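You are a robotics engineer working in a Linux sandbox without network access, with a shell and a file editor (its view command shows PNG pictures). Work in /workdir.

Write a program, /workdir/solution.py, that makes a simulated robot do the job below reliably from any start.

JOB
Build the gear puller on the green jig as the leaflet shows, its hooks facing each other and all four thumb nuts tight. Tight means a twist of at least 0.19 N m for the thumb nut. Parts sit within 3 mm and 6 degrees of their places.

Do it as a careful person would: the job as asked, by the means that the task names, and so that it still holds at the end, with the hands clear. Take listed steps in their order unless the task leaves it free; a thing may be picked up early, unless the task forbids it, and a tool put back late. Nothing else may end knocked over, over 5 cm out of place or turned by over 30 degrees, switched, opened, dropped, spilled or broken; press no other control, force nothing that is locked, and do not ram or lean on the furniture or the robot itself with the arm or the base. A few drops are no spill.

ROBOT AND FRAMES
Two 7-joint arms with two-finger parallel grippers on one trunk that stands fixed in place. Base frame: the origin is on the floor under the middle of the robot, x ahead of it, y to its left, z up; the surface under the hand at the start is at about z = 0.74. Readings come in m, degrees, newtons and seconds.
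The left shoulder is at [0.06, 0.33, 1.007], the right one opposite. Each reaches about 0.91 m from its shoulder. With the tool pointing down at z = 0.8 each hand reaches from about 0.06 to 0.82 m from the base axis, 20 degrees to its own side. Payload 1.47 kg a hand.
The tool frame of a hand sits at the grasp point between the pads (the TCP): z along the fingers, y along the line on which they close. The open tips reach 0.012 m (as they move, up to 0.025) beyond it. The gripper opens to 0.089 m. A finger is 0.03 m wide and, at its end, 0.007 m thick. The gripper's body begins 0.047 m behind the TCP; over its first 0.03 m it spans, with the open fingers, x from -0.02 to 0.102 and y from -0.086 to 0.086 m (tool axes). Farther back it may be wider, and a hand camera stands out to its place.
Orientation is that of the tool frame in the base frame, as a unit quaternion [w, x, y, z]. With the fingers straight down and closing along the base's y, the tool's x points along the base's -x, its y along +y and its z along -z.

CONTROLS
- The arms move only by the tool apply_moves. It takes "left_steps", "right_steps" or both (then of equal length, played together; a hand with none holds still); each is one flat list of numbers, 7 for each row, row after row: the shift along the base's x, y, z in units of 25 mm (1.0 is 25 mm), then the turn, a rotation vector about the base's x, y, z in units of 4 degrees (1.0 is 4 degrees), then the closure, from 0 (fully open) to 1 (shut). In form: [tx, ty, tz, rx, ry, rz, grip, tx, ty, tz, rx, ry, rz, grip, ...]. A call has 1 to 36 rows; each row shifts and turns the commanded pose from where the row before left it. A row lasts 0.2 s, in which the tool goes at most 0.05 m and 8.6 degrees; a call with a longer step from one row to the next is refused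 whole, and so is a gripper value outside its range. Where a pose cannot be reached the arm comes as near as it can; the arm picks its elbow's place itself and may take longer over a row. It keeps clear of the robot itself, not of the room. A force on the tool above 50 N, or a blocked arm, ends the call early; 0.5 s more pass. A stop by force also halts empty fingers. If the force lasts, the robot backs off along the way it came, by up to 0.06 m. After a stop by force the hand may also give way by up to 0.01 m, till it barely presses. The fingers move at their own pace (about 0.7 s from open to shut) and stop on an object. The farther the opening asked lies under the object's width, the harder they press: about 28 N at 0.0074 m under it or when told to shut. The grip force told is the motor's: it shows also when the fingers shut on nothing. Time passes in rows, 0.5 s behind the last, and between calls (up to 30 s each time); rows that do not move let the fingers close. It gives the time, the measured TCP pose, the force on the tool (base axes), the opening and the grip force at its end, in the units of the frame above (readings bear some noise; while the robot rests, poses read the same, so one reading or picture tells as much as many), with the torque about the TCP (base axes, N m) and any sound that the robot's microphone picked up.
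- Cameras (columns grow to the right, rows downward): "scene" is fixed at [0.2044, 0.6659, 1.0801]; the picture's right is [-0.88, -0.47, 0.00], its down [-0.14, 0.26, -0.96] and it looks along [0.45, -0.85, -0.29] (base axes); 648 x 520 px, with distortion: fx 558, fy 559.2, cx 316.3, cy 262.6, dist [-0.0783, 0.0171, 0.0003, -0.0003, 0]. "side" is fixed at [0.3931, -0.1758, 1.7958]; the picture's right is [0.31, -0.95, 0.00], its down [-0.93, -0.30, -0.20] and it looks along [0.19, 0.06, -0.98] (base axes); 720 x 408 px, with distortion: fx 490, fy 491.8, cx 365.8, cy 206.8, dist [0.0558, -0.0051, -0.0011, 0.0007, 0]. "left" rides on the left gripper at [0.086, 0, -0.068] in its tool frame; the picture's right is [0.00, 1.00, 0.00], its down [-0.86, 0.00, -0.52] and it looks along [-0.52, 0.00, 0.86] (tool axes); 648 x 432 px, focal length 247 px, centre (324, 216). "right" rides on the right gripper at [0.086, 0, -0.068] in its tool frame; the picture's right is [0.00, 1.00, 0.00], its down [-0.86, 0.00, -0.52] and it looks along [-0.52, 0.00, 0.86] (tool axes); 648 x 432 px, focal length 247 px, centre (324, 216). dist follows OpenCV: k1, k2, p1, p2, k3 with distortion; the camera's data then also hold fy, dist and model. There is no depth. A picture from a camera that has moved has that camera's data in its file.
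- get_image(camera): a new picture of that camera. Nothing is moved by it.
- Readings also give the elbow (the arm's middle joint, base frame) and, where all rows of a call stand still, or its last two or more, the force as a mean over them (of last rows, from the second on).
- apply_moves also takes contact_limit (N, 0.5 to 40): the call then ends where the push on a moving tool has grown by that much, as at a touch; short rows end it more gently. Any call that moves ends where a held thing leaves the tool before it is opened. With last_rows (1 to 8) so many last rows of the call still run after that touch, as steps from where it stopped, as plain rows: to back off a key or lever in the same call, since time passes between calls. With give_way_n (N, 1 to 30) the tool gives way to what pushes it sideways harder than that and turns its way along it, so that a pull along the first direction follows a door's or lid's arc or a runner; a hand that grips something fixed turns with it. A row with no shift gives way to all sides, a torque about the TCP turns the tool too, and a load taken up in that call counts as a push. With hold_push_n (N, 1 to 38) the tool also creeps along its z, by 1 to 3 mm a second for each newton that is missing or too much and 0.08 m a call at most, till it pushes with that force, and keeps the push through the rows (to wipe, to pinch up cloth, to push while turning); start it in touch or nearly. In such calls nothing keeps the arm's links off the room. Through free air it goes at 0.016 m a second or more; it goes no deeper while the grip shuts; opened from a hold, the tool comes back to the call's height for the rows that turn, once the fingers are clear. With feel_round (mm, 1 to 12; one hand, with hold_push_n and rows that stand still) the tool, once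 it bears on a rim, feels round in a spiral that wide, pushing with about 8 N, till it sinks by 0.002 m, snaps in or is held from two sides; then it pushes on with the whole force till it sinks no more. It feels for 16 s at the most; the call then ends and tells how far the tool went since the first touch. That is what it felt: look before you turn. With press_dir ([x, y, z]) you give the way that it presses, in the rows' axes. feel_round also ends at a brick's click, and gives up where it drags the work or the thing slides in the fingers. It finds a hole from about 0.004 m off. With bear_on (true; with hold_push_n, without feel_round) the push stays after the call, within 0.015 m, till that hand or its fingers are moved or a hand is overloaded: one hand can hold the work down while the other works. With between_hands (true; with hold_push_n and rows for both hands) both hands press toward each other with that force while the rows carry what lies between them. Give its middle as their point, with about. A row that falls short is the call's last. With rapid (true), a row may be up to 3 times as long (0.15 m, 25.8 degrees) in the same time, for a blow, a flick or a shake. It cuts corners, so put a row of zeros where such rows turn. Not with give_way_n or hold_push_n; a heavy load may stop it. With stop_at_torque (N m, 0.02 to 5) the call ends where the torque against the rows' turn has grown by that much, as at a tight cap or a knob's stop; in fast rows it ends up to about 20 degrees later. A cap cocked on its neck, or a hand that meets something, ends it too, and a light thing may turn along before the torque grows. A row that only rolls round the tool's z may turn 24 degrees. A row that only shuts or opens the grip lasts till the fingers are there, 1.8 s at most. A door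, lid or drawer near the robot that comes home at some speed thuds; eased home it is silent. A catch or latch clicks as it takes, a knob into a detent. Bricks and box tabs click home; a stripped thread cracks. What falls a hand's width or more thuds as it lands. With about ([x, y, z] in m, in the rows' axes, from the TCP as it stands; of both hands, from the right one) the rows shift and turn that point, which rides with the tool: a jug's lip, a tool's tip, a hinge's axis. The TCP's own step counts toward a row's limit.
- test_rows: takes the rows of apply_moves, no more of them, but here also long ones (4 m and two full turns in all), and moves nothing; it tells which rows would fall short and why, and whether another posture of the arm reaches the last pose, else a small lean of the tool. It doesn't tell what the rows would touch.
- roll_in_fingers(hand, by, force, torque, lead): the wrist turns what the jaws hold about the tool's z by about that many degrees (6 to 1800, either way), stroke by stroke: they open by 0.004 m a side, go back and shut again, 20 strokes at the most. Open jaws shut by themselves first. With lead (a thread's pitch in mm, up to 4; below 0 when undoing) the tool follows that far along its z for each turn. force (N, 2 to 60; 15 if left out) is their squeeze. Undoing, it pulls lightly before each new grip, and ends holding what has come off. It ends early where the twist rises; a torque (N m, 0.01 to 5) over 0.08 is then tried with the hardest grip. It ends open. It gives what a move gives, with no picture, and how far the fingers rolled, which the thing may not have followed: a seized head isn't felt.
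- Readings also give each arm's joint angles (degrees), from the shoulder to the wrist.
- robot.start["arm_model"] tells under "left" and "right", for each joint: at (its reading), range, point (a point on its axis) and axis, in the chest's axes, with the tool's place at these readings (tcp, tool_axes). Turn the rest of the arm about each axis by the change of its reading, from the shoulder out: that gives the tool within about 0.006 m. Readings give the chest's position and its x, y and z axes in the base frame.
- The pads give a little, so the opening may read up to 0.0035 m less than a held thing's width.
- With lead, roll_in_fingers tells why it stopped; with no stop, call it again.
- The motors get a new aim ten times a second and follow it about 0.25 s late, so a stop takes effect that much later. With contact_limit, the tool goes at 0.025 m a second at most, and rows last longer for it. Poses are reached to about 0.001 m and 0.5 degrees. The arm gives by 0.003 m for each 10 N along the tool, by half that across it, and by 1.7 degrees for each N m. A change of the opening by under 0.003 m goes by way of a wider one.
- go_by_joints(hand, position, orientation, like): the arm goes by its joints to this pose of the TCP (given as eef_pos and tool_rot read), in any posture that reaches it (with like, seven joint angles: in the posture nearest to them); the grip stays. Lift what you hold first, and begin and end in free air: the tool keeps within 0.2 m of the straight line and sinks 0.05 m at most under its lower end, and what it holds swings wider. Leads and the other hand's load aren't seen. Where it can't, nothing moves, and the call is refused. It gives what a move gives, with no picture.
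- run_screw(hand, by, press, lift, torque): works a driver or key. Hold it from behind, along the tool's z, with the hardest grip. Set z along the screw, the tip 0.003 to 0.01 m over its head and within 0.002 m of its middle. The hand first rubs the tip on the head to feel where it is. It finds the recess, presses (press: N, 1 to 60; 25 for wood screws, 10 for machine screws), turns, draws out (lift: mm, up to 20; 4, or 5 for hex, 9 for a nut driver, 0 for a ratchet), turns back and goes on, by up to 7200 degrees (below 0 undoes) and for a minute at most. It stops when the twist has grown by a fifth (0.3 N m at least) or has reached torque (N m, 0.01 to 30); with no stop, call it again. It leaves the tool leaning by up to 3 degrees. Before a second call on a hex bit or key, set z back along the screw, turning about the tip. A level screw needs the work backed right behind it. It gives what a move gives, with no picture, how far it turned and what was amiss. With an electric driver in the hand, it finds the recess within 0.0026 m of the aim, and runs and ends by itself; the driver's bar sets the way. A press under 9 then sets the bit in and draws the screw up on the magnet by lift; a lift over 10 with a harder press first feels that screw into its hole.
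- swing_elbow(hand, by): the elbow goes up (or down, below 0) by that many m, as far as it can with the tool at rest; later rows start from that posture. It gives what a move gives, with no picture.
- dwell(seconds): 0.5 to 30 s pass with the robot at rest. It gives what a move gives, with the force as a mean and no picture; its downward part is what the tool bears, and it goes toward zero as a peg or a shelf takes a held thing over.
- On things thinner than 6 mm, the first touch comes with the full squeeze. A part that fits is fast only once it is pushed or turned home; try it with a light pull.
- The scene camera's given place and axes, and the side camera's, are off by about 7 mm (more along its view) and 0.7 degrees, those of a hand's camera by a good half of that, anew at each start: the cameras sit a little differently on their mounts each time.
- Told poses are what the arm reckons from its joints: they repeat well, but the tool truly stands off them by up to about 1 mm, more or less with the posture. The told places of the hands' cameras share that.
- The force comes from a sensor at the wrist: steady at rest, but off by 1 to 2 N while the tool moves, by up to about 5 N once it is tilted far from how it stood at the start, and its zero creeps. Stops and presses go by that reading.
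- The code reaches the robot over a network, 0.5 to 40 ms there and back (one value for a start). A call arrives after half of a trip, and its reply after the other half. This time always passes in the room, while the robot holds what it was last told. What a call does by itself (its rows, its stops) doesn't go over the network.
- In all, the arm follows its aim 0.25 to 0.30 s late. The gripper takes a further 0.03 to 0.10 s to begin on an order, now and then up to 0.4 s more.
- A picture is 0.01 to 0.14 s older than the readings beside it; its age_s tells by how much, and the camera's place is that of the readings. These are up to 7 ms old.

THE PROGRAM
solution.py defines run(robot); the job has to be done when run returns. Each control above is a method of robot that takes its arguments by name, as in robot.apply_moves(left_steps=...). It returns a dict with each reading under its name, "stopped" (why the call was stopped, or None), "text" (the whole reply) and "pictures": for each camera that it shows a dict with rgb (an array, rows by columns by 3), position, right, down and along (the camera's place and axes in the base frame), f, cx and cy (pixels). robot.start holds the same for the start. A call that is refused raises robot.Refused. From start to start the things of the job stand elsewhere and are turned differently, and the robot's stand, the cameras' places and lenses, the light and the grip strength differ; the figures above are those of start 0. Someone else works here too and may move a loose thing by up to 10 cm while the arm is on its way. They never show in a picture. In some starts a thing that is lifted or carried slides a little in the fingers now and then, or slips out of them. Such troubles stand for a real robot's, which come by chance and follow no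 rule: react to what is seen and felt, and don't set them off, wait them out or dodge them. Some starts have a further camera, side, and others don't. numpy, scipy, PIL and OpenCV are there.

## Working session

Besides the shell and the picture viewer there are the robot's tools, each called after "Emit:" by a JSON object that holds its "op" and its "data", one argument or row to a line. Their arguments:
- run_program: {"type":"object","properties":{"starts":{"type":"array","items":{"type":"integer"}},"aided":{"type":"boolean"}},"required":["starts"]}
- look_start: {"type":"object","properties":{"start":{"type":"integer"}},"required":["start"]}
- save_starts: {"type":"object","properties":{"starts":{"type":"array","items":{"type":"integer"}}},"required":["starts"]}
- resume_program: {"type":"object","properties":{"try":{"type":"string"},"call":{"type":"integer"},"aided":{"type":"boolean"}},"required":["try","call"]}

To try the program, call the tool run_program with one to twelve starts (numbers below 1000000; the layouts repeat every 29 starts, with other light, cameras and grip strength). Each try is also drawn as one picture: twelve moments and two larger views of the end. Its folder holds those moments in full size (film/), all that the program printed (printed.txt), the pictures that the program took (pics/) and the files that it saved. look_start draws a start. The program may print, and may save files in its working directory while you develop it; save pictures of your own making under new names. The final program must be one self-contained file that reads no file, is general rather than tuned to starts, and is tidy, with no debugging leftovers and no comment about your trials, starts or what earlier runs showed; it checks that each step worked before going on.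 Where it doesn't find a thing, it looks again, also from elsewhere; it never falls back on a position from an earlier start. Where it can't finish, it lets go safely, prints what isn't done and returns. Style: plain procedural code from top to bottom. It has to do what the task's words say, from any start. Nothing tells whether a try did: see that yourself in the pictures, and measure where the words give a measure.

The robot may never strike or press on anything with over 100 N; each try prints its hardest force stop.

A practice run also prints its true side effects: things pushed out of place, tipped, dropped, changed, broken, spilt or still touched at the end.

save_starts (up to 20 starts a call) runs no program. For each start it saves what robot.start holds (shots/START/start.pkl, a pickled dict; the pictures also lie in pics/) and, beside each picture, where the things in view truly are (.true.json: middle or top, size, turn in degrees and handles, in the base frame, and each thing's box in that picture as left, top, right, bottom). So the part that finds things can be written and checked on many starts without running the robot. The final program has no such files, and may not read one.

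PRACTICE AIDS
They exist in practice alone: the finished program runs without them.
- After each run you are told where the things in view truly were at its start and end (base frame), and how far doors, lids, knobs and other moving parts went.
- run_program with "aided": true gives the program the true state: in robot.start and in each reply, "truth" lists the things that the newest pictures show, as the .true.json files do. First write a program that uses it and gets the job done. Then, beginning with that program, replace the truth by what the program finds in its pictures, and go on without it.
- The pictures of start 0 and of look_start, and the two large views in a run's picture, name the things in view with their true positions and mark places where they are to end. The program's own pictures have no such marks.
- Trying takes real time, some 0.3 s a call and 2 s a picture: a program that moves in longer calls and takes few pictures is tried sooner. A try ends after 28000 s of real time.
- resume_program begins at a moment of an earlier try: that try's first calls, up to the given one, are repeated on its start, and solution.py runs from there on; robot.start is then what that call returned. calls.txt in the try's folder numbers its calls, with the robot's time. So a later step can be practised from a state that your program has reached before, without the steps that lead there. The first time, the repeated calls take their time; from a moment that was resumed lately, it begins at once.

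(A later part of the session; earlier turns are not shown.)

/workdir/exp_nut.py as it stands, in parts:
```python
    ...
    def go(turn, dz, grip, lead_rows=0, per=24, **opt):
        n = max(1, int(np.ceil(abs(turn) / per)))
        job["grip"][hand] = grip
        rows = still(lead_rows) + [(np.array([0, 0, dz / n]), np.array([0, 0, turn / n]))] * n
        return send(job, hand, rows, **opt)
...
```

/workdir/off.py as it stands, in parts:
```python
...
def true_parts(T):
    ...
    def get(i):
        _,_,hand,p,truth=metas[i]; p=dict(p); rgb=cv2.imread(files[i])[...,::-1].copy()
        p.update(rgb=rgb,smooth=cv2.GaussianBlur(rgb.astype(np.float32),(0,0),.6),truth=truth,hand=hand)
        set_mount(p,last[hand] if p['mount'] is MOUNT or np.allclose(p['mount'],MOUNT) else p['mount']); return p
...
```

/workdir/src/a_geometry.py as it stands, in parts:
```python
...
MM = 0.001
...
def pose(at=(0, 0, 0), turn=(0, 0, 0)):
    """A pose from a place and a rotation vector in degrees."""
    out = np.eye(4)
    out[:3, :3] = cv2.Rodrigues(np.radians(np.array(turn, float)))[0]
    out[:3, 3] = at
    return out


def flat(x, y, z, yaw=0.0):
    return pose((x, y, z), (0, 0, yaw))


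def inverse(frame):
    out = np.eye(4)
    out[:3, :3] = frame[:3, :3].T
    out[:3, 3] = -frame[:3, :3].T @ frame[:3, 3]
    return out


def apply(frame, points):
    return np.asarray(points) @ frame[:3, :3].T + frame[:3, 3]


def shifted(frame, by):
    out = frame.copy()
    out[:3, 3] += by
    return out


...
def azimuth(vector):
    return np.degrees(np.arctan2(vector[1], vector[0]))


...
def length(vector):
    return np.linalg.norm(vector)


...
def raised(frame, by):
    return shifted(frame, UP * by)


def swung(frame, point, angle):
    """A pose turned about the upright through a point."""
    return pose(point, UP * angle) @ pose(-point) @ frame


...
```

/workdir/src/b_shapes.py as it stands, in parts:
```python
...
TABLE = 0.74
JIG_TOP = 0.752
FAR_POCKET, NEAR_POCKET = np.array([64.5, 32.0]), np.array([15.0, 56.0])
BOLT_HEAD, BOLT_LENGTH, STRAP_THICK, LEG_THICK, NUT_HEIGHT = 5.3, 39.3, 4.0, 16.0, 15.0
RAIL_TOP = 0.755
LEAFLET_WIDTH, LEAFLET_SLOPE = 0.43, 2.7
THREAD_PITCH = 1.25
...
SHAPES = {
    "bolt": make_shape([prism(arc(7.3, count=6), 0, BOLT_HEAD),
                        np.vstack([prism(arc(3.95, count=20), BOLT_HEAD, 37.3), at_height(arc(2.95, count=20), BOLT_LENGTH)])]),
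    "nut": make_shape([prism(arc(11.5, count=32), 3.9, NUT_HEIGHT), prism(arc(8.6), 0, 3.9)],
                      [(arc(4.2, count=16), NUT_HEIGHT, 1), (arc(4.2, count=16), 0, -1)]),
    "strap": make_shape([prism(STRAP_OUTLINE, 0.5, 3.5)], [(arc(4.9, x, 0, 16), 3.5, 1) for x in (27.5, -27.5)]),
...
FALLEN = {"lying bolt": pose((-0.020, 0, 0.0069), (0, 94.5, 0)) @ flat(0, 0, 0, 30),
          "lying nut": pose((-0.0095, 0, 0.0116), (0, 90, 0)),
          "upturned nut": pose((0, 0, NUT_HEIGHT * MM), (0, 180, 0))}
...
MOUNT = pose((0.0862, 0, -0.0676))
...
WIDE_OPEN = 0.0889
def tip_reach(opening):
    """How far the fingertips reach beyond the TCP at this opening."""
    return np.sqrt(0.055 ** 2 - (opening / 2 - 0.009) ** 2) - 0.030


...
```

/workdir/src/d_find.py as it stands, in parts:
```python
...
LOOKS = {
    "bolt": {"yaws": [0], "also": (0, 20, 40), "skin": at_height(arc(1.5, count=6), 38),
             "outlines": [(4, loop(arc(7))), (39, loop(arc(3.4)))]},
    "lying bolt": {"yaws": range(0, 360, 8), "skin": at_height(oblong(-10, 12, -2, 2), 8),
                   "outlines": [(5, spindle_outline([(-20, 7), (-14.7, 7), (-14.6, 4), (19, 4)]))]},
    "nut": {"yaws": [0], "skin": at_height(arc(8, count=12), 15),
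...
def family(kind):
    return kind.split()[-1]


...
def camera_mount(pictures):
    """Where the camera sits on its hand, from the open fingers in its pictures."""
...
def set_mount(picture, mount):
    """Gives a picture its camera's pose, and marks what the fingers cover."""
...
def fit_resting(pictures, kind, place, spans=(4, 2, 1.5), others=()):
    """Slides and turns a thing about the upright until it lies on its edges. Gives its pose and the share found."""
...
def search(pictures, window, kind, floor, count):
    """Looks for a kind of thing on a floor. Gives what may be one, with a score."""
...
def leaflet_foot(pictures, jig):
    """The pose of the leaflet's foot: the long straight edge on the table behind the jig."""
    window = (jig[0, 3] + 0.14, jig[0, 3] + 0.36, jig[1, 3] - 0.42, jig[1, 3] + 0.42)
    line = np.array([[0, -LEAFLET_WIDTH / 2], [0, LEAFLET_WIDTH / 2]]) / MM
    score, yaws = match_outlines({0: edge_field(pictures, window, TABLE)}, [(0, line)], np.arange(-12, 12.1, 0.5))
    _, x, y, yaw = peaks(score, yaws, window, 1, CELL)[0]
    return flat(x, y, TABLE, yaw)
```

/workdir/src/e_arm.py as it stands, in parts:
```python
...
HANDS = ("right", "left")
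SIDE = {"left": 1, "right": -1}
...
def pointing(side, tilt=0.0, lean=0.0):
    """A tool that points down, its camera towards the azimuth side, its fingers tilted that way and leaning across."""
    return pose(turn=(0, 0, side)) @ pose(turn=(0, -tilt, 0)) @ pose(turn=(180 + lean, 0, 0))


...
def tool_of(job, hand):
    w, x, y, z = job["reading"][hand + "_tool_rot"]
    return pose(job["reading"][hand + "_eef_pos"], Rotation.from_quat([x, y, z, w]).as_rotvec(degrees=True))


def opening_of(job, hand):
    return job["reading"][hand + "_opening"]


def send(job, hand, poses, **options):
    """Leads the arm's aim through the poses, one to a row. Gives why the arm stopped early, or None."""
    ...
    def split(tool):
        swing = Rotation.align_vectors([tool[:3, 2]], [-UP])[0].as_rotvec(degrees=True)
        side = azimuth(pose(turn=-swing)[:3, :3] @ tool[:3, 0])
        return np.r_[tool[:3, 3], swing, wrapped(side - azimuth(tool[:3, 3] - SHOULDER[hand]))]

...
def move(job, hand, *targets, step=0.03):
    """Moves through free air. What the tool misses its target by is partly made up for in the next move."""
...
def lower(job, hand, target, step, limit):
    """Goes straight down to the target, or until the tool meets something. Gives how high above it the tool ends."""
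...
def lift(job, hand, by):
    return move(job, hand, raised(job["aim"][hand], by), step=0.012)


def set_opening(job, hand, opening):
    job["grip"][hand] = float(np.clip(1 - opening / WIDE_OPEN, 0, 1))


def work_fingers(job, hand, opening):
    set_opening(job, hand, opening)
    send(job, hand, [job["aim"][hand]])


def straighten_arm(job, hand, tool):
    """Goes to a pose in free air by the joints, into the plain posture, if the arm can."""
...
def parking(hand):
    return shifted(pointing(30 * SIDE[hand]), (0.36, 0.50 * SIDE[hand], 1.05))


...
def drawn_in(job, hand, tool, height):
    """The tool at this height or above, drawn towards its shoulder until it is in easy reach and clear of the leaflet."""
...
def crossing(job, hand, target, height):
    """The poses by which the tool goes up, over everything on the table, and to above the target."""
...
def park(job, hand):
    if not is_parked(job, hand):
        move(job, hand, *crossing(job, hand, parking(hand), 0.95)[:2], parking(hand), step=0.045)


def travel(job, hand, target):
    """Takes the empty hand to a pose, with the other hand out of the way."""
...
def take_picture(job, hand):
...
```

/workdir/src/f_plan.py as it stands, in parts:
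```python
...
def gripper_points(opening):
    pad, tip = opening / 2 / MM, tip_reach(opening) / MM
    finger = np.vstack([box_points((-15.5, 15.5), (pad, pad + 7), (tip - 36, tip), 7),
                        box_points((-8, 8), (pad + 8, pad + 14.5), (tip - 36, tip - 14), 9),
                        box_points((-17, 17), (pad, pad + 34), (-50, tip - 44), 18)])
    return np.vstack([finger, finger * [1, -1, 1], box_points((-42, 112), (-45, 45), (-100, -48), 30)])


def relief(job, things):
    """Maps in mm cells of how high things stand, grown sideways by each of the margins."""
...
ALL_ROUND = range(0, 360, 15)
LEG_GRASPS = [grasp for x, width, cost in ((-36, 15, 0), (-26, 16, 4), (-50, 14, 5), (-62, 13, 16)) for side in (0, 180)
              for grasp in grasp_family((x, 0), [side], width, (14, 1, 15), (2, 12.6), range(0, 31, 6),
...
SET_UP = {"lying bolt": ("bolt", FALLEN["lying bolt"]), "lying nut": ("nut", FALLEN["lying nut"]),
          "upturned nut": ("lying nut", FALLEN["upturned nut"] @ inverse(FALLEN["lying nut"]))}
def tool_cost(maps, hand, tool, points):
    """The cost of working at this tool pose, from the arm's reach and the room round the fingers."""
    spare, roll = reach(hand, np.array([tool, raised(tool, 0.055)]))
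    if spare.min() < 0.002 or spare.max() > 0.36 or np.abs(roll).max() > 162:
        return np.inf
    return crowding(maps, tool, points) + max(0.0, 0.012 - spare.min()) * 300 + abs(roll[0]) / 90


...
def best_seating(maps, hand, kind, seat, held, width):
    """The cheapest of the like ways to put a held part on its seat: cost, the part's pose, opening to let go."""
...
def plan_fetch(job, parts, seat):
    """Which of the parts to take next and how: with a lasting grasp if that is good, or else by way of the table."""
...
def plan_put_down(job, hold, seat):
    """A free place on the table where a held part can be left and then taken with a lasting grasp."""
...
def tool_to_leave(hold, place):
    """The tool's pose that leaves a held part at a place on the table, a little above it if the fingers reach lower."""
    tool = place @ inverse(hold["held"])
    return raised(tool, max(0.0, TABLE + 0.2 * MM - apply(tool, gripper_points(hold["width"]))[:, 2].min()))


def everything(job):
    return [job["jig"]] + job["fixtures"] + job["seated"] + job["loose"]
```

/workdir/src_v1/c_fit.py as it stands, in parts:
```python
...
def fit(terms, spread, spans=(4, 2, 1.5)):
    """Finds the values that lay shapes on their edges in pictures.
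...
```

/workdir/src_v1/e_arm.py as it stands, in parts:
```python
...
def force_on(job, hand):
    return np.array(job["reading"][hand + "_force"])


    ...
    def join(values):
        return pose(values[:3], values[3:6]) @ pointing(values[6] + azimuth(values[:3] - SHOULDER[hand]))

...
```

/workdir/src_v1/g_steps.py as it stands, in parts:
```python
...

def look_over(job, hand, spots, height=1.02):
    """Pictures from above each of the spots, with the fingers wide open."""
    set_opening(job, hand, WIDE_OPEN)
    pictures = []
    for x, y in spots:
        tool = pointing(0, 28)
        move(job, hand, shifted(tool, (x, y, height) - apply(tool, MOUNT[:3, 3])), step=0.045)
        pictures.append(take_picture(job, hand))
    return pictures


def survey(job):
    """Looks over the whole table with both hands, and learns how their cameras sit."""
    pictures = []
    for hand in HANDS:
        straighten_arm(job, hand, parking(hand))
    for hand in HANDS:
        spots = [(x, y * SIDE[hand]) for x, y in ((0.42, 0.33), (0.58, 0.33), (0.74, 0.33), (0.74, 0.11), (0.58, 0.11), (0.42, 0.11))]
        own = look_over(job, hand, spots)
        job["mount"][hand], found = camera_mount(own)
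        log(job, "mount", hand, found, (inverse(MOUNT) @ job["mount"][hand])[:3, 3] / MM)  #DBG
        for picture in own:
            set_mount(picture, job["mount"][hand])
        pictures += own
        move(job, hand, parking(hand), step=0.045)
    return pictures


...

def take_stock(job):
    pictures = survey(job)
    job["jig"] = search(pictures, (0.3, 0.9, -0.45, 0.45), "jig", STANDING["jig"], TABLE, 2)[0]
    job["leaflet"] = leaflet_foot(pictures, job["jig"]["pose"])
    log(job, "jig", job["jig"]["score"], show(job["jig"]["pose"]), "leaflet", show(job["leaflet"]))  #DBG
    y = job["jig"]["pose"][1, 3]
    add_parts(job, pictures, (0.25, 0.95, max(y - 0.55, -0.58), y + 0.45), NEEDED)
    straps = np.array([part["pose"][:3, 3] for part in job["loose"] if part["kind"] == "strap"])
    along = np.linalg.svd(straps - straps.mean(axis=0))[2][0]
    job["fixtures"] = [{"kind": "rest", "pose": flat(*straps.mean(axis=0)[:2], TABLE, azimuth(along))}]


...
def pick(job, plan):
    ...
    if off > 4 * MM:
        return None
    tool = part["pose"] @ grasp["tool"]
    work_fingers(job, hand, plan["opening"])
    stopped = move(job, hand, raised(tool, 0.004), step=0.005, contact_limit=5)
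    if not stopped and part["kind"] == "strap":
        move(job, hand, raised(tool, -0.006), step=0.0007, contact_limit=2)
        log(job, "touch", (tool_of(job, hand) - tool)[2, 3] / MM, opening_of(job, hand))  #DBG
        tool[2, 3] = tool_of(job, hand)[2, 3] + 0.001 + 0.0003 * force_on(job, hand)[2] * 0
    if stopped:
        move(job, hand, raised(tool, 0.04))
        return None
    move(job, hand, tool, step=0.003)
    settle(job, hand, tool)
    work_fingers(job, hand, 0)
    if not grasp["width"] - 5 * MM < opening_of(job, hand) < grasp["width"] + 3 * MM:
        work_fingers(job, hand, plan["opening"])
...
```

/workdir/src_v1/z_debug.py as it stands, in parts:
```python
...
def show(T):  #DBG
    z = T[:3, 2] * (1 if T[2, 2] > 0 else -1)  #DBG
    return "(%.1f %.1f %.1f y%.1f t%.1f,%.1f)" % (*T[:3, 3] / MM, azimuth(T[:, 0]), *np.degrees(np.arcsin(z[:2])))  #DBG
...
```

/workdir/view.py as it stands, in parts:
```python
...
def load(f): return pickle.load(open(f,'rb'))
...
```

```bash
cd /workdir && python3 - <<'E'
def sub(f, a, b):
    s=open(f).read(); assert a in s, (f,a); open(f,'w').write(s.replace(a,b,1))
sub('src/f_plan.py','''for x, width, cost in ((-36, 15, 0), (-26, 16, 4), (-50, 14, 5), (-62, 13, 16)) for side in (0, 180)''','''for x, width, cost in ((-41, 15, 0), (-34, 15.5, 2), (-27, 16, 8), (-52, 14, 4), (-63, 13, 12)) for side in (0, 180)''')
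E
cat > src/g_stock.py <<'E'


# ---------------------------------------------------------------- taking stock

NEEDED = {"yoke": 1, "left leg": 1, "right leg": 1, "nut": 4, "strap": 4, "bolt": 4}
LEAST_SCORE = {"yoke": 0.45, "leg": 0.45, "nut": 0.48, "strap": 0.42, "bolt": 0.4}
FIRST_SPOTS = [(0.42, 0.33), (0.58, 0.33), (0.74, 0.33), (0.74, 0.11), (0.58, 0.11), (0.42, 0.11)]
OTHER_SPOTS = [(0.35, 0.22), (0.5, 0.4), (0.66, 0.4), (0.84, 0.38), (0.84, 0.2), (0.66, 0.22), (0.5, 0.22), (0.35, 0.04),
               (0.5, 0.04), (0.66, 0.04), (0.8, 0.04)]


def both_sides(spots):
    return [(x, y * SIDE[hand]) for hand in HANDS for x, y in spots]


def look_over(job, spots, height):
    """Pictures of each of the spots from above, with the fingers wide open."""
    pictures = []
    for x, y in spots:
        hand, eye = max(HANDS, key=lambda hand: np.mean(spots, axis=0)[1] * SIDE[hand] if len(spots) < 4 else y * SIDE[hand]), min(x, 0.74)
        tool = pointing(0, 28 + np.degrees(np.arctan2(x - eye, height - TABLE)))
        set_opening(job, hand, WIDE_OPEN)
        travel(job, hand, drawn_in(job, hand, shifted(tool, (eye, y, height) - apply(tool, MOUNT[:3, 3])), 0))
        pictures.append(take_picture(job, hand))
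    return pictures


def survey(job):
    """Looks over the whole table with both hands, and learns how their cameras sit."""
    pictures = []
    for hand in HANDS:
        straighten_arm(job, hand, parking(hand))
    for hand in HANDS:
        own = look_over(job, [(x, y * SIDE[hand]) for x, y in FIRST_SPOTS], 1.02)
        job["mount"][hand], found = camera_mount(own)
        log(job, "mount", hand, found, (inverse(MOUNT) @ job["mount"][hand])[:3, 3] / MM)  #DBG
        for picture in own:
            set_mount(picture, job["mount"][hand])
        pictures += own
    return pictures


def middle_of(thing):
    corners = SHAPES[thing["kind"]]["corners"]
    return apply(thing["pose"], (corners.max(axis=0) + corners.min(axis=0)) / 2)


def overlaps(thing, other):
    """Whether a good part of a thing lies within the other's outline, seen from above."""
    points = apply(thing["pose"], SHAPES[thing["kind"]]["points"][::7])[:, :2].astype(np.float32)
    hulls = [cv2.convexHull(apply(other["pose"], piece)[:, :2].astype(np.float32)) for piece in SHAPES[other["kind"]]["pieces"]]
    return np.mean([max(cv2.pointPolygonTest(hull, point, True) for hull in hulls) > -MM for point in points]) > 0.3


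def upright(kind):
    return family(kind) if kind in FALLEN else kind


def lacking(job, kind):
    return NEEDED[kind] - sum(upright(part["kind"]) == kind for part in job["seated"] + job["loose"])


def is_plausible(job, thing):
    """Whether something that looks like a part stands on what is really there, and isn't a known thing or a drawing."""
    behind, across, _ = apply(inverse(job["leaflet"]), middle_of(thing))
    floors = [JIG_TOP] if overlaps(thing, job["jig"]) else [TABLE] + [RAIL_TOP] * (not job["fixtures"])
    if any(overlaps(thing, rest) for rest in job["fixtures"]):
        floors = [RAIL_TOP]
    return (thing["pose"][2, 3] in floors and (behind < 0 or abs(across) > LEAFLET_WIDTH / 2)
            and not any(overlaps(thing, other) for other in job["seated"] + job["loose"]))


def add_parts(job, pictures, window, kinds, floors):
    """Adds to the loose parts the best that the pictures show of these kinds, as far as such parts are lacking."""
    things = [thing for kind, floor in product(kinds, floors)
              for thing in search(pictures, window, kind, floor, 3 * NEEDED[upright(kind)] + 2)]
    for thing in things:
        thing["score"] -= 0.08 * sum(other["kind"] == thing["kind"] and overlaps(thing, other) for other in job["mistakes"])
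    for thing in sorted(things, key=lambda thing: -thing["score"]):
        if lacking(job, upright(thing["kind"])) and thing["score"] > LEAST_SCORE[family(thing["kind"])] and is_plausible(job, thing):
            job["loose"].append(thing)
            log(job, "found", thing["kind"], thing["score"], show(thing["pose"]))  #DBG
        elif thing["score"] > 0.35 and len(floors) > 1:  #DBG
            log(job, "   not", thing["kind"], thing["score"], show(thing["pose"]))  #DBG


def work_place(job, near=None):
    """The window of the table round the jig where its parts may be, or the part of that near a place."""
    x, y, _ = job["jig"]["pose"][:3, 3]
    low, high = np.array([0.23, y - 0.475]), np.array([x + 0.38, y + 0.47])
    if near is not None:
        low, high = np.maximum(low, np.minimum(near, high) - 0.17), np.minimum(high, np.maximum(near, low) + 0.17)
    return low[0], high[0], low[1], high[1]


def look_for(job, kind, near=None):
    """Searches for lacking parts of a kind, however they lie: near a place first, then all over the table."""
    rounds = [(both_sides(FIRST_SPOTS), 1.02, None), (both_sides(OTHER_SPOTS), 0.97, None)]
    if near is not None:
        rounds.insert(0, (near + np.array([(-0.07, 0), (0.03, 0.06), (0.03, -0.06)]), 0.97, near))
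    for spots, height, around in rounds:
        if lacking(job, kind):
            log(job, "LOOK FOR", kind, around)  #DBG
            add_parts(job, look_over(job, spots, height), work_place(job, around),
                      [other for other in LOOKS if upright(other) == kind], (TABLE, JIG_TOP, RAIL_TOP))


def take_stock(job):
    """Finds the jig, the leaflet, the parts and the straps' rest. Gives whether the jig is there."""
    pictures = survey(job)
    for again in (False, True):
        if again:
            pictures = look_over(job, both_sides(OTHER_SPOTS), 1.02)
        jigs = [jig for jig in search(pictures, (0.3, 0.9, -0.45, 0.45), "jig", JIG_TOP, 2) if jig["score"] > 0.45]
        if jigs:
            break
    else:
        return False
    job["jig"] = max(jigs, key=lambda jig: jig["score"])
    job["leaflet"] = leaflet_foot(pictures, job["jig"]["pose"])
    log(job, "jig", job["jig"]["score"], show(job["jig"]["pose"]), "leaflet", show(job["leaflet"]))  #DBG
    for kinds in (["yoke"], ["left leg", "right leg"], ["nut"], ["strap"], ["bolt"]):
        add_parts(job, pictures, work_place(job), kinds, [RAIL_TOP if "strap" in kinds else TABLE])
    for kind in NEEDED:
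        look_for(job, kind)
    straps = np.array([part["pose"][:3, 3] for part in job["loose"] if part["pose"][2, 3] == RAIL_TOP])
    if len(straps) > 1:
        along = np.linalg.svd(straps - straps.mean(axis=0))[2][0]
        job["fixtures"] = [{"kind": "rest", "pose": flat(*straps.mean(axis=0)[:2], TABLE, azimuth(along))}]
    return True
E
rm src/g_steps.py; cat > src/h_handle.py <<'E'


# ---------------------------------------------------------------- picking up and putting down

TURNED_OVER = {"left leg": "right leg", "right leg": "left leg", "nut": "upturned nut", "upturned nut": "nut"}


def neighbours(job, thing):
    return [(SHAPES[other["kind"]], other["pose"]) for other in everything(job)
            if other is not thing and length(middle_of(other) - middle_of(thing)) < 0.15]


def distance_between(kind, first, second):
    corners = SHAPES[kind]["corners"]
    return np.linalg.norm(apply(first, corners) - apply(second, corners), axis=1).max()


def forget(job, part):
    job["loose"] = [other for other in job["loose"] if other is not part]


def check_place(job, picture, part):
    """Fits a loose part anew. Gives whether it lies as was thought; if it isn't there at all, it is searched for."""
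    kind, old, others = part["kind"], part["pose"], neighbours(job, part)
    place, found = max((fit_resting([picture], kind, old @ flat(0, 0, 0, more), (7, 4, 2, 1.5), others)
                        for more in LOOKS[kind].get("close", [0])), key=lambda item: item[1])
    other_way = fit_resting([picture], TURNED_OVER[kind], place, (3, 1.5), others)[1] if kind in TURNED_OVER else 0
    log(job, "check", kind, found, other_way, show(place), "was", show(old), view=(kind, place))  #DBG
    if max(found, other_way) < 0.36:
        forget(job, part)
        job["mistakes"].append(part)
        look_for(job, upright(kind), middle_of(part)[:2])
        return False
    part["pose"] = place
    if other_way > found + 0.04:
        part["kind"] = TURNED_OVER[kind]
    return part["kind"] == kind and length(middle_of(part) - middle_of({"kind": kind, "pose": old})) < 4 * MM


def is_held(job, hold):
    return "left the tool" not in (job["reading"]["stopped"] or "") and opening_of(job, hold["hand"]) > hold["width"] - 5 * MM


def has_slid(job, picture, hold):
    """Looks whether the held part has slid or turned between the pads, and if so takes note of its new pose."""
    pads, kind = pose((0, 0, tip_reach(hold["width"]) - 0.006)), hold["part"]["kind"]

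    def fit_from(start, spread, spans):
        def moved(values):
            return pads @ pose(start[:3] + values[:3], start[3:] + values[3:]) @ inverse(pads) @ hold["held"]

        term = (picture, SHAPES[kind], lambda v: inverse(picture["mount"]) @ moved(v), [picture["fingers"]])
        values, found, _ = fit([term], spread, spans)
        return moved(values), found[0]

    _, before = fit_from(np.zeros(6), (0.3 * MM, 0.2 * MM, 0.3 * MM, 0.4, 0.4, 0.4), (2, 1.5))
    held, found = max((fit_from(np.array([0, 0, drop * MM, 0, pitch, 0]), (3 * MM, 0.4 * MM, 3 * MM, 2, 6, 2), (7, 4, 2, 1.5))
                       for drop, pitch in product((0, 6), (0, 12, -12))), key=lambda item: item[1])
    slid = found > before + 0.07 and distance_between(kind, held, hold["held"]) > 2 * MM
    log(job, "SLID" if slid else "held", kind, before, found, show(held), "was", show(hold["held"]), "op", opening_of(job, hold["hand"]) / MM, view=(kind, picture["tool"] @ held))  #DBG
    if slid:
        hold["held"] = held
    return slid


def pick(job, plan):
    """Takes a part as planned and lifts it. Gives the hold, or None if the fingers didn't get it."""
    part, hand, grasp = plan["part"], plan["hand"], plan["grasp"]
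    log(job, "PICK", part["kind"], hand, plan["direct"], plan["cost"], show(part["pose"] @ grasp["tool"]), plan["opening"])  #DBG
    hover = max(0.04, TABLE + 0.056 - part["pose"][2, 3] - max(grasp["low"], 0))
    set_opening(job, hand, max(plan["opening"], 0.06))
    travel(job, hand, raised(part["pose"] @ grasp["tool"], hover))
    if not check_place(job, take_picture(job, hand), part):
        return None
    tool = part["pose"] @ grasp["tool"]
    work_fingers(job, hand, plan["opening"])
    feel_floor = 0 < grasp["low"] < MM
    clear = lower(job, hand, raised(tool, 0.004 * feel_floor), 0.005, 5) < 2 * MM
    if clear and feel_floor:
        floor = lower(job, hand, raised(tool, -0.005), 0.0007, 2) - 0.005
        log(job, "touch", floor / MM)  #DBG
        send(job, hand, [raised(tool, np.clip(floor, -0.002, 0.002) + 0.0008)])
    if clear:
        work_fingers(job, hand, 0)
    if not clear or abs(opening_of(job, hand) - grasp["width"]) > 2.5 * MM:
        log(job, "MISSED", clear, opening_of(job, hand))  #DBG
        let_go(job, hand, plan["opening"], hover)
        part["misses"] = part.get("misses", 0) + 1
        return None
    forget(job, part)
    x, _, z = (inverse(tool_of(job, hand)) @ tool)[:3, 3]
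    hold = {"part": dict(part), "hand": hand, "width": grasp["width"], "held": pose((x, 0, z)) @ inverse(grasp["tool"])}
    lift(job, hand, hover)
    if is_held(job, hold):
        has_slid(job, take_picture(job, hand), hold)
    return hold


def carry(job, hold, target):
    """Takes a held part over everything on the table until the tool is at the target. Gives whether it is still held."""
    hand, corners = hold["hand"], SHAPES[hold["part"]["kind"]]["corners"]
    hanging = max(tool[2, 3] - apply(tool @ hold["held"], corners)[:, 2].min() for tool in (job["aim"][hand], target))
    if is_held(job, hold):
        move(job, hand, *crossing(job, hand, target, TABLE + 0.06 + hanging), target)
    return is_held(job, hold)


def let_go(job, hand, opening, rise=0.04):
    work_fingers(job, hand, opening)
    lift(job, hand, rise)


def put_down(job, hold, seat):
    """Leaves a held part on the table where it is easy to take again. Gives whether it got there."""
    hand, part = hold["hand"], hold["part"]
    for _ in range(3):
        place, opening = plan_put_down(job, hold, seat)
        log(job, "PUT DOWN", part["kind"], show(place))  #DBG
        if not carry(job, hold, raised(tool_to_leave(hold, place), 0.03)):
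            return False
        if not has_slid(job, take_picture(job, hand), hold):
            break
    tool = tool_to_leave(hold, place)
    if lower(job, hand, raised(tool, 0.004), 0.004, 5) < 2 * MM and is_held(job, hold):
        lower(job, hand, raised(tool, -0.004), 0.001, 2)
    log(job, "touch", (tool_of(job, hand) - tool)[2, 3] / MM)  #DBG
    let_go(job, hand, opening)
    job["loose"].append({"kind": part["kind"], "pose": place, "moves": part.get("moves", 0) + 1})
    return True
E
cat > src/i_seat.py <<'E'


# ---------------------------------------------------------------- seating parts on the jig

def refit_jig(job, picture, hold):
    """Fits the jig and what is seated on it anew, as this hand sees it from here."""
    jig = job["jig"]["pose"]
    things = [job["jig"]] + job["seated"]
    covers = [(SHAPES[thing["kind"]], picture["view"] @ thing["pose"]) for thing in things]
    in_hand = [picture["fingers"], (SHAPES[hold["part"]["kind"]], inverse(picture["mount"]) @ hold["held"])]

    def change(values):
        return jig @ flat(values[0], values[1], 0, values[2]) @ inverse(jig)

    terms = [(picture, SHAPES[thing["kind"]], lambda v, at=thing["pose"]: picture["view"] @ change(v) @ at,
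              in_hand + covers[:number] + covers[number + 1:]) for number, thing in enumerate(things)]
    values, found, _ = fit(terms, (2 * MM, 2 * MM, 0.5))
    for thing in things:
        thing["pose"] = change(values) @ thing["pose"]
    log(job, "jig", found, show(job["jig"]["pose"]), view=[(t["kind"], t["pose"]) for t in things])  #DBG


def sink(job, hold, tool, depth, allowed):
    """Lowers a held part onto its seat, feeling round for the way in if it stops high. Gives how high it stays."""
    hand = hold["hand"]
    high = lower(job, hand, raised(tool, -0.004), 0.0015, 4) - 0.004
    log(job, "down", (tool_of(job, hand) - tool)[:3, 3] / MM)  #DBG
    if high > allowed and is_held(job, hold):
        take_picture(job, hand)  #DBG
        send(job, hand, [job["aim"][hand]] * 3, hold_push_n=8, feel_round=3, press_dir=[0, 0, -1])
        log(job, "FELT", job["reading"]["text"].split("\n")[0][:200])  #DBG
        job["aim"][hand] = tool_of(job, hand)
        lift(job, hand, 0.002)
        high = lower(job, hand, raised(job["aim"][hand], (tool - job["aim"][hand])[2, 3] - 0.004), 0.0015, 4) - 0.004
        log(job, "down", (tool_of(job, hand) - tool)[:3, 3] / MM)  #DBG
    return high


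def seat_part(job, hold, seat, depth):
    """Puts a held part on its seat and lets go. Gives whether it sank home; if not, it is still held or has been lost."""
    hand, part = hold["hand"], hold["part"]
    allowed = 0.0087 if part["kind"] == "nut" else 0.002
    for _ in range(4):
        cost, place, opening = best_seating(relief(job, everything(job)), hand, part["kind"], job["jig"]["pose"] @ seat,
                                            hold["held"], hold["width"])
        on_jig = inverse(job["jig"]["pose"]) @ place
        log(job, "SEAT", part["kind"], cost, show(place @ inverse(hold["held"])))  #DBG
        if cost == np.inf or not carry(job, hold, raised(place @ inverse(hold["held"]), depth + 0.009)):
            return False
        picture = take_picture(job, hand)
        if has_slid(job, picture, hold):
            continue
        refit_jig(job, picture, hold)
        tool = job["jig"]["pose"] @ on_jig @ inverse(hold["held"])
        send(job, hand, [raised(tool, depth + rise) for rise in (0.007, 0.005, 0.003)])
        high = sink(job, hold, tool, depth, allowed) if is_held(job, hold) else np.inf
        if not is_held(job, hold):
            return False
        if high < max(allowed, depth - 0.006):
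            part["pose"] = job["jig"]["pose"] @ on_jig
            if part["kind"] == "nut" and not screw_down(job, hold, high):
                return False
            let_go(job, hand, opening)
            job["seated"].append(part)
            picture = take_picture(job, hand)
            place, found = fit_resting([picture], part["kind"], part["pose"], others=neighbours(job, part))
            log(job, "seated", part["kind"], high / MM, found, show(inverse(part["pose"]) @ place), view=(part["kind"], place))  #DBG
            return True
        lift(job, hand, depth + 0.009 - high)
        if part["kind"] == "bolt":
            hold["held"] = hold["held"] @ flat(0, 0, 0, 20)
    return False


# ---------------------------------------------------------------- screwing the nuts down

NUT_GAP = 0.031
TIGHT, FIRM, RESISTING = 0.21, 0.3, 0.08


def stroke_for(job, hold):
    """The longest clockwise stroke about a nut that the arm has room for: the tool's pose at its start, and its angle."""
    hand, axis = hold["hand"], hold["part"]["pose"][:3, 3]
    maps, tool, room = relief(job, everything(job)), hold["part"]["pose"] @ inverse(hold["held"]), {1: 0, -1: 0}
    for sense in room:
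        while room[sense] < 330 and tool_cost(maps, hand, swung(tool, axis, sense * (room[sense] + 6)), gripper_points(NUT_GAP)) < np.inf:
            room[sense] += 6
    return {"hand": hand, "axis": axis, "start": swung(tool, axis, room[1]), "angle": room[1] + room[-1],
            "pace": 24 if tool[2, 2] < -0.998 else 8}


def twist(job, stroke, end, pace, lead=0.0, **options):
    """Turns the tool about the nut to an angle of its stroke, sinking by lead a turn. Gives whether a torque stopped it."""
    def angle_now():
        return (azimuth(stroke["start"][:, 0]) - azimuth(job["aim"][stroke["hand"]][:, 0]) + 15) % 360 - 15

    begin = angle_now()
    angles = np.linspace(begin, end, int(abs(end - begin) / pace) + 2)[1:]
    poses = [raised(swung(stroke["start"], stroke["axis"], -angle), max(stroke["high"] - lead * (angle - begin) / 360, -MM))
             for angle in angles]
    stopped = send(job, stroke["hand"], poses, rapid=pace > 8, **options)
    stroke["high"] -= lead * (angle_now() - begin) / 360
    return "torque" in (stopped or "")


def regrip(job, stroke, back_to):
    """Opens, turns back and grips the nut again. Gives the twist that the new grip itself puts on it."""
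    hand = stroke["hand"]
    work_fingers(job, hand, NUT_GAP)
    twist(job, stroke, back_to, stroke["pace"])
    free = job["reading"][hand + "_moment"][2]
    work_fingers(job, hand, 0)
    return job["reading"][hand + "_moment"][2] - free


def screw_down(job, hold, high):
    """Runs a nut down from the bolt's tip and tightens it. Gives whether it stayed on; notes if it isn't felt to be tight."""
    stroke, nut = {**stroke_for(job, hold), "high": high}, hold["part"]
    log(job, "STROKE", stroke["angle"], stroke["pace"])  #DBG
    nut["tight"] = False
    for _ in range(60):
        resists = twist(job, stroke, stroke["angle"], stroke["pace"], THREAD_PITCH * MM, stop_at_torque=RESISTING)
        if not is_held(job, hold):
            return False
        log(job, "stroke", resists, stroke["high"] / MM, nut_truth(job, stroke))  #DBG
        if (resists and stroke["high"] < 0.003) or stroke["high"] < -0.005:
            break
        regrip(job, stroke, 0)
    end = min(stroke["angle"], 150)
    for number, goal in enumerate((TIGHT, FIRM, FIRM, TIGHT, FIRM, TIGHT)):
        if number < 3 or not nut["tight"]:
            preload = regrip(job, stroke, max(end - 48, 0))
            nut["tight"] |= twist(job, stroke, end, 3, stop_at_torque=round(goal - min(preload, 0.1), 3))
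            log(job, "tighten", goal, preload, "torque" in (job["reading"]["stopped"] or ""), nut_truth(job, stroke))  #DBG
    return True


# ---------------------------------------------------------------- the job

def leaflet_steps():
    """The leaflet's steps in order: the kind of part, its seat on the jig, and how deep it sinks to get there."""
    def seat(point, side, z, yaw=0.0):
        return flat(point[0] * MM, side * point[1] * MM, z * MM, yaw)

    def straps(z):
        return [("strap", seat((FAR_POCKET + NEAR_POCKET) / 2, side, z, side * azimuth(FAR_POCKET - NEAR_POCKET)), (tips - z) * MM)
                for side in (1, -1)]

    tips, stack = BOLT_LENGTH - BOLT_HEAD, 2 * STRAP_THICK + LEG_THICK
    pockets = list(product((FAR_POCKET, NEAR_POCKET), (1, -1)))
    return ([("bolt", seat(point, side, -BOLT_HEAD, 30), BOLT_HEAD * MM) for point, side in pockets]
            + straps(0)
            + [("yoke", seat(FAR_POCKET, 0, STRAP_THICK), (tips - STRAP_THICK) * MM)]
            + [(hand + " leg", seat(NEAR_POCKET, side, STRAP_THICK, -1.8 * side), (tips - STRAP_THICK) * MM) for hand, side in SIDE.items()]
            + straps(STRAP_THICK + LEG_THICK)
            + [("nut", seat(point, side, stack), (tips - stack) * MM) for point, side in pockets])


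def next_plan(job, kind, seat):
    """How to fetch a part of this kind, or None. One that has fallen over or onto the jig comes first."""
    parts = [part for part in job["loose"] if upright(part["kind"]) == kind]
    astray = [[part] for part in parts if part["kind"] != kind or part["pose"][2, 3] == JIG_TOP]
    for group in astray + [[part for part in parts if part["kind"] == kind]]:
        plan = plan_fetch(job, group, seat) if group else {"cost": np.inf}
        if plan["cost"] < np.inf:
            return plan
    return None


def do_step(job, kind, seat, depth):
    """Fetches a part and seats it, with as many tries as are sensible. Gives whether it is seated."""
    for _ in range(12):
        place = job["jig"]["pose"] @ seat
        plan = next_plan(job, kind, place)
        if not plan and lacking(job, kind):
            look_for(job, kind)
            plan = next_plan(job, kind, place)
        if not plan:
            return False
        hold = pick(job, plan)
        if not hold:
            continue
        part = hold["part"]
        if plan["direct"] and part["kind"] in SET_UP:
            part["kind"], change = SET_UP[part["kind"]]
            hold["held"] = hold["held"] @ flat(0, 0, 0, plan["grasp"]["side"]) @ change
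        elif plan["direct"] and seat_part(job, hold, seat, depth):
            return True
        if not (is_held(job, hold) and put_down(job, hold, place)):
            log(job, "LOST", kind)  #DBG
            where = job["aim"][hold["hand"]][:2, 3]
            let_go(job, hold["hand"], hold["width"] + 0.008, 0.02)
            look_for(job, kind, where)
    return False


def clear_hands(job):
    """Sets down whatever is still held, and takes both hands away."""
    for hand in HANDS:
        job["aim"][hand] = tool_of(job, hand)
        if job["grip"][hand] == 1 and opening_of(job, hand) > 3 * MM:
            lower(job, hand, raised(job["aim"][hand], TABLE - job["aim"][hand][2, 3]), 0.003, 4)
            let_go(job, hand, opening_of(job, hand) + 0.008)
        park(job, hand)


def run(robot):
    job = {"robot": robot, "reading": robot.start, "grip": dict.fromkeys(HANDS, 0.0), "mount": dict.fromkeys(HANDS, MOUNT),
           "leaflet": flat(2, 0, TABLE), "fixtures": [], "seated": [], "loose": [], "mistakes": []}
    job["aim"] = {hand: tool_of(job, hand) for hand in HANDS}
    steps = leaflet_steps()
    try:
        if take_stock(job):
            while steps and do_step(job, *steps[0]):
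                steps.pop(0)
    except robot.Refused as refusal:
        print("A move was refused:", refusal)
    clear_hands(job)
    loose_nuts = sum(not part.get("tight", True) for part in job["seated"])
    if steps:
        print("Not done: these parts aren't in place:", ", ".join(step[0] for step in steps))
    if loose_nuts:
        print("Not done: the full twist wasn't felt on", loose_nuts, "of the nuts.")
E
cat >> src/z_debug.py <<'E'
def nut_truth(job, stroke):  #DBG
    T = job["reading"].get("truth") or []  #DBG
    return [(t["name"][-4:], t["yaw"], t["centre"][2]) for t in T if length(np.array(t["centre"][:2]) - stroke["axis"][:2]) < .005]  #DBG
E
python3 - <<'E'
def sub(f, a, b):
    s=open(f).read(); assert a in s, (f,a); open(f,'w').write(s.replace(a,b,1))
sub('/workdir/src/d_find.py','"also": (0, 20, 40), "skin"','"also": (0, 20, 40), "close": (0, 20, -20), "skin"')
sub('/workdir/src/z_debug.py','force_on(job, hand)','np.array(r[hand + "_force"])')
sub('/workdir/src/g_stock.py','''def look_over(job, spots, height):
    """Pictures of each of the spots from above, with the fingers wide open."""
    pictures = []
    for x, y in spots:
        hand, eye = max(HANDS, key=lambda hand: np.mean(spots, axis=0)[1] * SIDE[hand] if len(spots) < 4 else y * SIDE[hand]), min(x, 0.74)
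''','''def look_over(job, hand, spots, height):
    """Pictures of each of the spots from above, with the fingers wide open."""
    pictures = []
    for x, y in spots:
        eye = min(x, 0.74)
''')
sub('/workdir/src/g_stock.py','''def both_sides(spots):
    return [(x, y * SIDE[hand]) for hand in HANDS for x, y in spots]


''','')
sub('/workdir/src/g_stock.py','''def survey(job):''','''def look_all_over(job, spots, height):
    return [picture for hand in HANDS for picture in look_over(job, hand, spots * [1, SIDE[hand]], height)]


def survey(job):''')
sub('/workdir/src/g_stock.py','look_over(job, [(x, y * SIDE[hand]) for x, y in FIRST_SPOTS], 1.02)','look_over(job, hand, FIRST_SPOTS * [1, SIDE[hand]], 1.02)')
sub('/workdir/src/g_stock.py','look_over(job, both_sides(OTHER_SPOTS), 1.02)','look_all_over(job, OTHER_SPOTS, 1.02)')
s=open('/workdir/src/g_stock.py').read()
a=s.index('FIRST_SPOTS = '); b=s.index('def look_over')
s=s[:a]+'''FIRST_SPOTS = np.array([(0.42, 0.33), (0.58, 0.33), (0.74, 0.33), (0.74, 0.11), (0.58, 0.11), (0.42, 0.11)])
OTHER_SPOTS = np.array([(0.35, 0.22), (0.5, 0.4), (0.66, 0.4), (0.84, 0.38), (0.84, 0.2), (0.66, 0.22), (0.5, 0.22),
                        (0.35, 0.04), (0.5, 0.04), (0.66, 0.04), (0.8, 0.04)])


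'''+s[b:]
a=s.index('    rounds = [(both'); b=s.index('def take_stock')
s=s[:a]+'''    kinds, floors = [other for other in LOOKS if upright(other) == kind], (TABLE, JIG_TOP, RAIL_TOP)
    if near is not None:
        log(job, "LOOK NEAR", kind, near)  #DBG
        spots = near + np.array([(-0.07, 0), (0.03, 0.06), (0.03, -0.06)])
        add_parts(job, look_over(job, "left" if near[1] > 0 else "right", spots, 0.97), work_place(job, near), kinds, floors)
    for spots, height in ((FIRST_SPOTS, 1.02), (OTHER_SPOTS, 0.97)):
        if lacking(job, kind):
            log(job, "LOOK ALL OVER", kind)  #DBG
            add_parts(job, look_all_over(job, spots, height), work_place(job), kinds, floors)


'''+s[b:]
open('/workdir/src/g_stock.py','w').write(s)
E
cat > plansim.py <<'E'
exec(open('off.py').read())
def log(*a,**k): pass
JIGS=pickle.load(open('jigs.pkl','rb'))
def fake(s):
    T=things(s); jig=flat(*JIGS[s],JIG_TOP)
    job={'aim':{h:parking(h) for h in HANDS},'jig':{'kind':'jig','pose':jig},'seated':[],'leaflet':flat(jig[0,3]+.245,jig[1,3],TABLE),'loose':[{'kind':k,'pose':p} for k,p in true_parts(T)]}
    for t in T:
        if t['name']=='leaflet' and abs(t['centre'][1]-jig[1,3])<.2:
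            job['leaflet']=flat(*t['centre'][:2],TABLE,t['yaw']+90)@flat(-.053,0,0); job['real']=1
    st=np.array([p['pose'][:3,3] for p in job['loose'] if p['kind']=='strap'])
    job['fixtures']=[{'kind':'rest','pose':flat(*st.mean(0)[:2],TABLE,azimuth(np.linalg.svd(st-st.mean(0))[2][0]))}]
    return job
def tl(T): return '%d'%round(np.degrees(np.arccos(-T[2,2])))
def sim(s,job):
    out=[]; t0=time.time()
    for kind,seat,depth in leaflet_steps():
        txt=kind.split()[-1][0]; place0=job['jig']['pose']@seat
        for _ in range(6):
            plan=next_plan(job,kind,place0)
            if not plan: txt+='NOPLAN'; break
            part=plan['part']; g=plan['grasp']; forget(job,part)
            txt+='%s%s/%d'%(plan['hand'][0].upper(),tl(g['tool']),plan['cost'])
            job['aim']={h:parking(h) for h in HANDS}; job['aim'][plan['hand']]=part['pose']@g['tool']
            hold=dict(part=part,hand=plan['hand'],width=g['width'],held=inverse(g['tool']))
            if plan['direct'] and part['kind'] in SET_UP:
                part['kind'],ch=SET_UP[part['kind']]; hold['held']=hold['held']@flat(0,0,0,g['side'])@ch
            elif plan['direct']:
                part['pose']=best_seating(relief(job,everything(job)),plan['hand'],kind,place0,hold['held'],g['width'])[1]
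                if kind=='nut': txt+='s%d'%stroke_for(job,hold)['angle']
                job['seated'].append(part); break
            place,_=plan_put_down(job,hold,place0); txt+='>'
            if place is None: txt+='NOSPOT'; break
            part['pose']=place; part['moves']=part.get('moves',0)+1; job['loose'].append(part)
        out.append(txt)
    print(s,'*' if 'real' in job else '','%.0fs'%(time.time()-t0),*out,flush=True)
if __name__=='__main__':
    for s in map(int,sys.argv[1:]): sim(s,fake(s))
E
python3 build.py; (python3 plansim.py $(seq 0 14) > ps1.txt 2>&1 &) ; timeout 550 python3 plansim.py $(seq 15 28) > ps2.txt 2>&1; sleep 20; cat ps1.txt ps2.txt
```

```text
1440 lines
0  5s bR0/3 bR0/0 bR0/0 bR0/0 sR0/1 sR0/0 yNOPLAN lR18/14 lR6/5 sR0/1 sL0/28>R0/3 nR0/0s318 nR0/0s318 nR0/0s318 nR0/0s318
1  6s bL0/3 bL0/0 bR0/3 bL24/9 sL0/0 sL0/1 yL0/5 lR0/5 lR18/17 sL0/4 sL24/56>L0/1 nR0/3s318 nR0/0s318 nR0/0s318 nR36/39>R0/0s318
2  6s bR0/3 bR0/0 bR0/0 bNOPLAN sL0/4 sL0/1 yL0/4 lR0/5 lR0/3 sL0/4 sL0/2 nL0/0s318 nR0/3s318 nR0/0s318 nR6/26>R0/0s318
3  5s bR0/3 bR0/0 bL0/3 bL30/10 sL0/1 sR0/4 yR18/11 lR0/2 lR0/2 sL0/4 sL0/29>R0/3 nR0/0s318 nR0/0s318 nR0/0s318 nR0/0s318
4  6s bR0/3 bR0/0 bR0/0 bR6/1 sR0/1 sL0/28>R0/4 yR0/2 lR0/2 lR0/2 sL0/3 sL0/28>R0/4 nR0/0s318 nR0/0s318 nR18/33>R0/0s318 nR18/33>R0/0s318
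5  6s bL0/3 bL0/0 bL6/1 bL30/10 sL0/0 sL0/1 yL0/2 lR0/5 lR0/2 sR0/1 sL0/4 nR0/3s318 nR0/0s318 nR0/0s318 nR36/39>R0/0s318
6  6s bR0/3 bR0/0 bR0/0 bL18/7 sL2/6 sL0/28>R0/3 yR0/1 lR0/2 lR7/48>R0/3 sL2/10 sL12/41>R0/3 nR0/0s318 nR0/0s318 nR12/30>R0/0s318 nR12/32>R0/0s318
7  6s bL0/3 bL6/1 bR6/4 bR0/0 sL0/3 sL0/1 yL0/4 lR0/5 lR0/2 sL0/3 sL0/1 nL0/0s318 nL0/1s318 nL24/35>L0/0s318 nL30/37>L0/0s318
8  5s bR0/3 bR0/0 bR0/0 bR0/0 sL0/3 sL0/1 yL0/0 lR0/5 lR18/14 sL0/3 sNOPLAN nL0/0s318 nR0/3s318 nR0/0s318 nL0/3s318
9  6s bR0/3 bR0/0 bR0/0 bR24/6 sL0/3 sL0/1 yL0/0 lR0/16 lR0/3 sL0/3 sL0/2 nR0/3s318 nR0/0s318 nR0/27>R0/0s318 nR12/32>R0/0s318
10  5s bR0/3 bR0/0 bL0/3 bR18/8 sL0/3 sL0/1 yL0/5 lR0/5 lR0/3 sL0/3 sL0/1 nL0/0s318 nR0/3s318 nR0/0s318 nR0/0s318
11  6s bR0/3 bR0/0 bL0/3 bL36/11 sL0/0 sL0/1 yL0/0 lR0/5 lR0/2 sL0/3 sL0/1 nL0/0s318 nR0/3s318 nL0/11s318 nL18/37>L0/0s318
12  6s bL0/3 bL0/0 bL0/0 bL0/0 sL0/0 sL0/1 yL0/5 lR0/16 lR6/5 sL0/3 sL0/1 nL0/0s318 nR0/3s318 nR0/17s318 nR6/27>R0/0s318
13  5s bR0/3 bR0/0 bR0/2 bR6/3 sR0/1 sL0/28>R0/3 yR0/0 lR12/9 lR0/2 sL0/6 sL24/44>R0/3 nR0/0s318 nR0/0s318 nR0/0s318 nR0/0s318
14  5s bL0/3 bL0/0 bL18/4 bL24/6 sL0/0 sL0/1 yL0/1 lR0/5 lR0/9 sL0/4 sL8/37>L0/1 nL0/0s318 nL0/1s318 nL0/0s318 nR0/3s318
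15  5s bL0/3 bL0/0 bR0/3 bR6/3 sL0/3 sL0/1 yL0/5 lR0/5 lL18/18 sL0/0 sL0/1 nL0/0s318 nL0/0s318 nL0/0s318 nNOPLAN
16  6s bL0/3 bL0/0 bL0/0 bL0/0 sL0/0 sL0/1 yL0/0 lL12/10 lL0/3 sL0/0 sL0/1 nR0/28>L0/3s318 nR0/3s318 nR0/1s318 nR6/27>R0/0s318
17  5s bL0/3 bL6/2 bR0/3 bR18/4 sL0/3 sL2/6 yL0/4 lR18/16 lR0/3 sL0/3 sL2/10 nL0/0s318 nR0/3s318 nR0/0s318 nR0/0s318
18  7s bR0/3 bR0/0 bR36/11 bL42/15 sL0/0 sL0/28>R2/7 yR0/0 lR0/2 lR0/32>R0/3 sL0/3 sL0/28>R2/7 nR0/0s318 nR0/0s318 nR0/0s318 nR0/31>R0/0s318
19  5s bL0/3 bL0/0 bL6/1 bR0/3 sL0/3 sL0/1 yL12/13 lL0/15 lNOPLAN sL0/0 sL0/1 nL0/0s318 nR0/3s318 nR0/0s318 nR0/0s318
20  5s bL0/3 bL0/0 bL0/0 bL0/0 sL0/0 sL0/1 yL0/1 lR0/5 lR0/2 sL0/3 sL0/1 nL0/0s318 nL0/2s318 nR0/3s318 nR0/4s318
21  5s bL0/3 bL0/0 bL0/0 bL24/6 sL0/0 sL0/1 yR0/7 lR0/2 lR7/46>R0/3 sL0/3 sNOPLAN nL0/0s318 nL0/2s318 nR0/3s318 nR0/14s318
22  5s bR0/3 bR0/0 bR0/0 bR0/0 sR0/1 sR0/0 yR0/1 lR0/2 lR0/4 sL0/3 sL0/1 nL0/0s318 nR0/3s318 nR0/0s318 nR0/0s318
23  6s bL0/3 bL0/0 bL0/1 bNOPLAN sL0/0 sL0/1 yL0/1 lL0/3 lR0/6 sL0/4 sL0/1 nL0/0s318 nL0/0s318 nL0/0s318 nL0/0s318
24  6s bL0/3 bL6/1 bL0/0 bL0/0 sL0/0 sL0/1 yL0/5 lR0/5 lR0/3 sL0/3 sL0/1 nR0/3s318 nR0/0s318 nR0/0s318 nR12/32>R0/0s318
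25  6s bR6/6 bR18/4 bL6/4 bL18/4 sL0/35>R2/10 sL0/28>R0/3 yL12/12 lR0/5 lR0/3 sL0/37>R4/12 sL8/40>R0/3 nR12/50s120 nR12/50s162 nR0/0s318 nR12/32>R0/0s318
26  7s bR0/3 bR0/0 bL0/3 bL24/6 sL0/1 sR0/3 yR0/5 lR0/2 lL0/5 sL0/1 sL0/29>R2/7 nR0/0s318 nR0/0s318 nR0/28>R0/0s318 nR18/33>R0/0s318
27  6s bL0/3 bL0/0 bR6/4 bR36/15 sL0/3 sL0/1 yL0/4 lR6/8 lR0/4 sL0/3 sL0/1 nL0/0s318 nL0/0s318 nL0/0s318 nL0/2s318
28  7s bL0/3 bL6/2 bR0/3 bL36/23 sL0/0 sL0/1 yL0/5 lR18/16 lR0/4 sL0/3 sL0/1 nL0/0s318 nR0/3s318 nR0/0s318 nR18/34>R0/0s318
```

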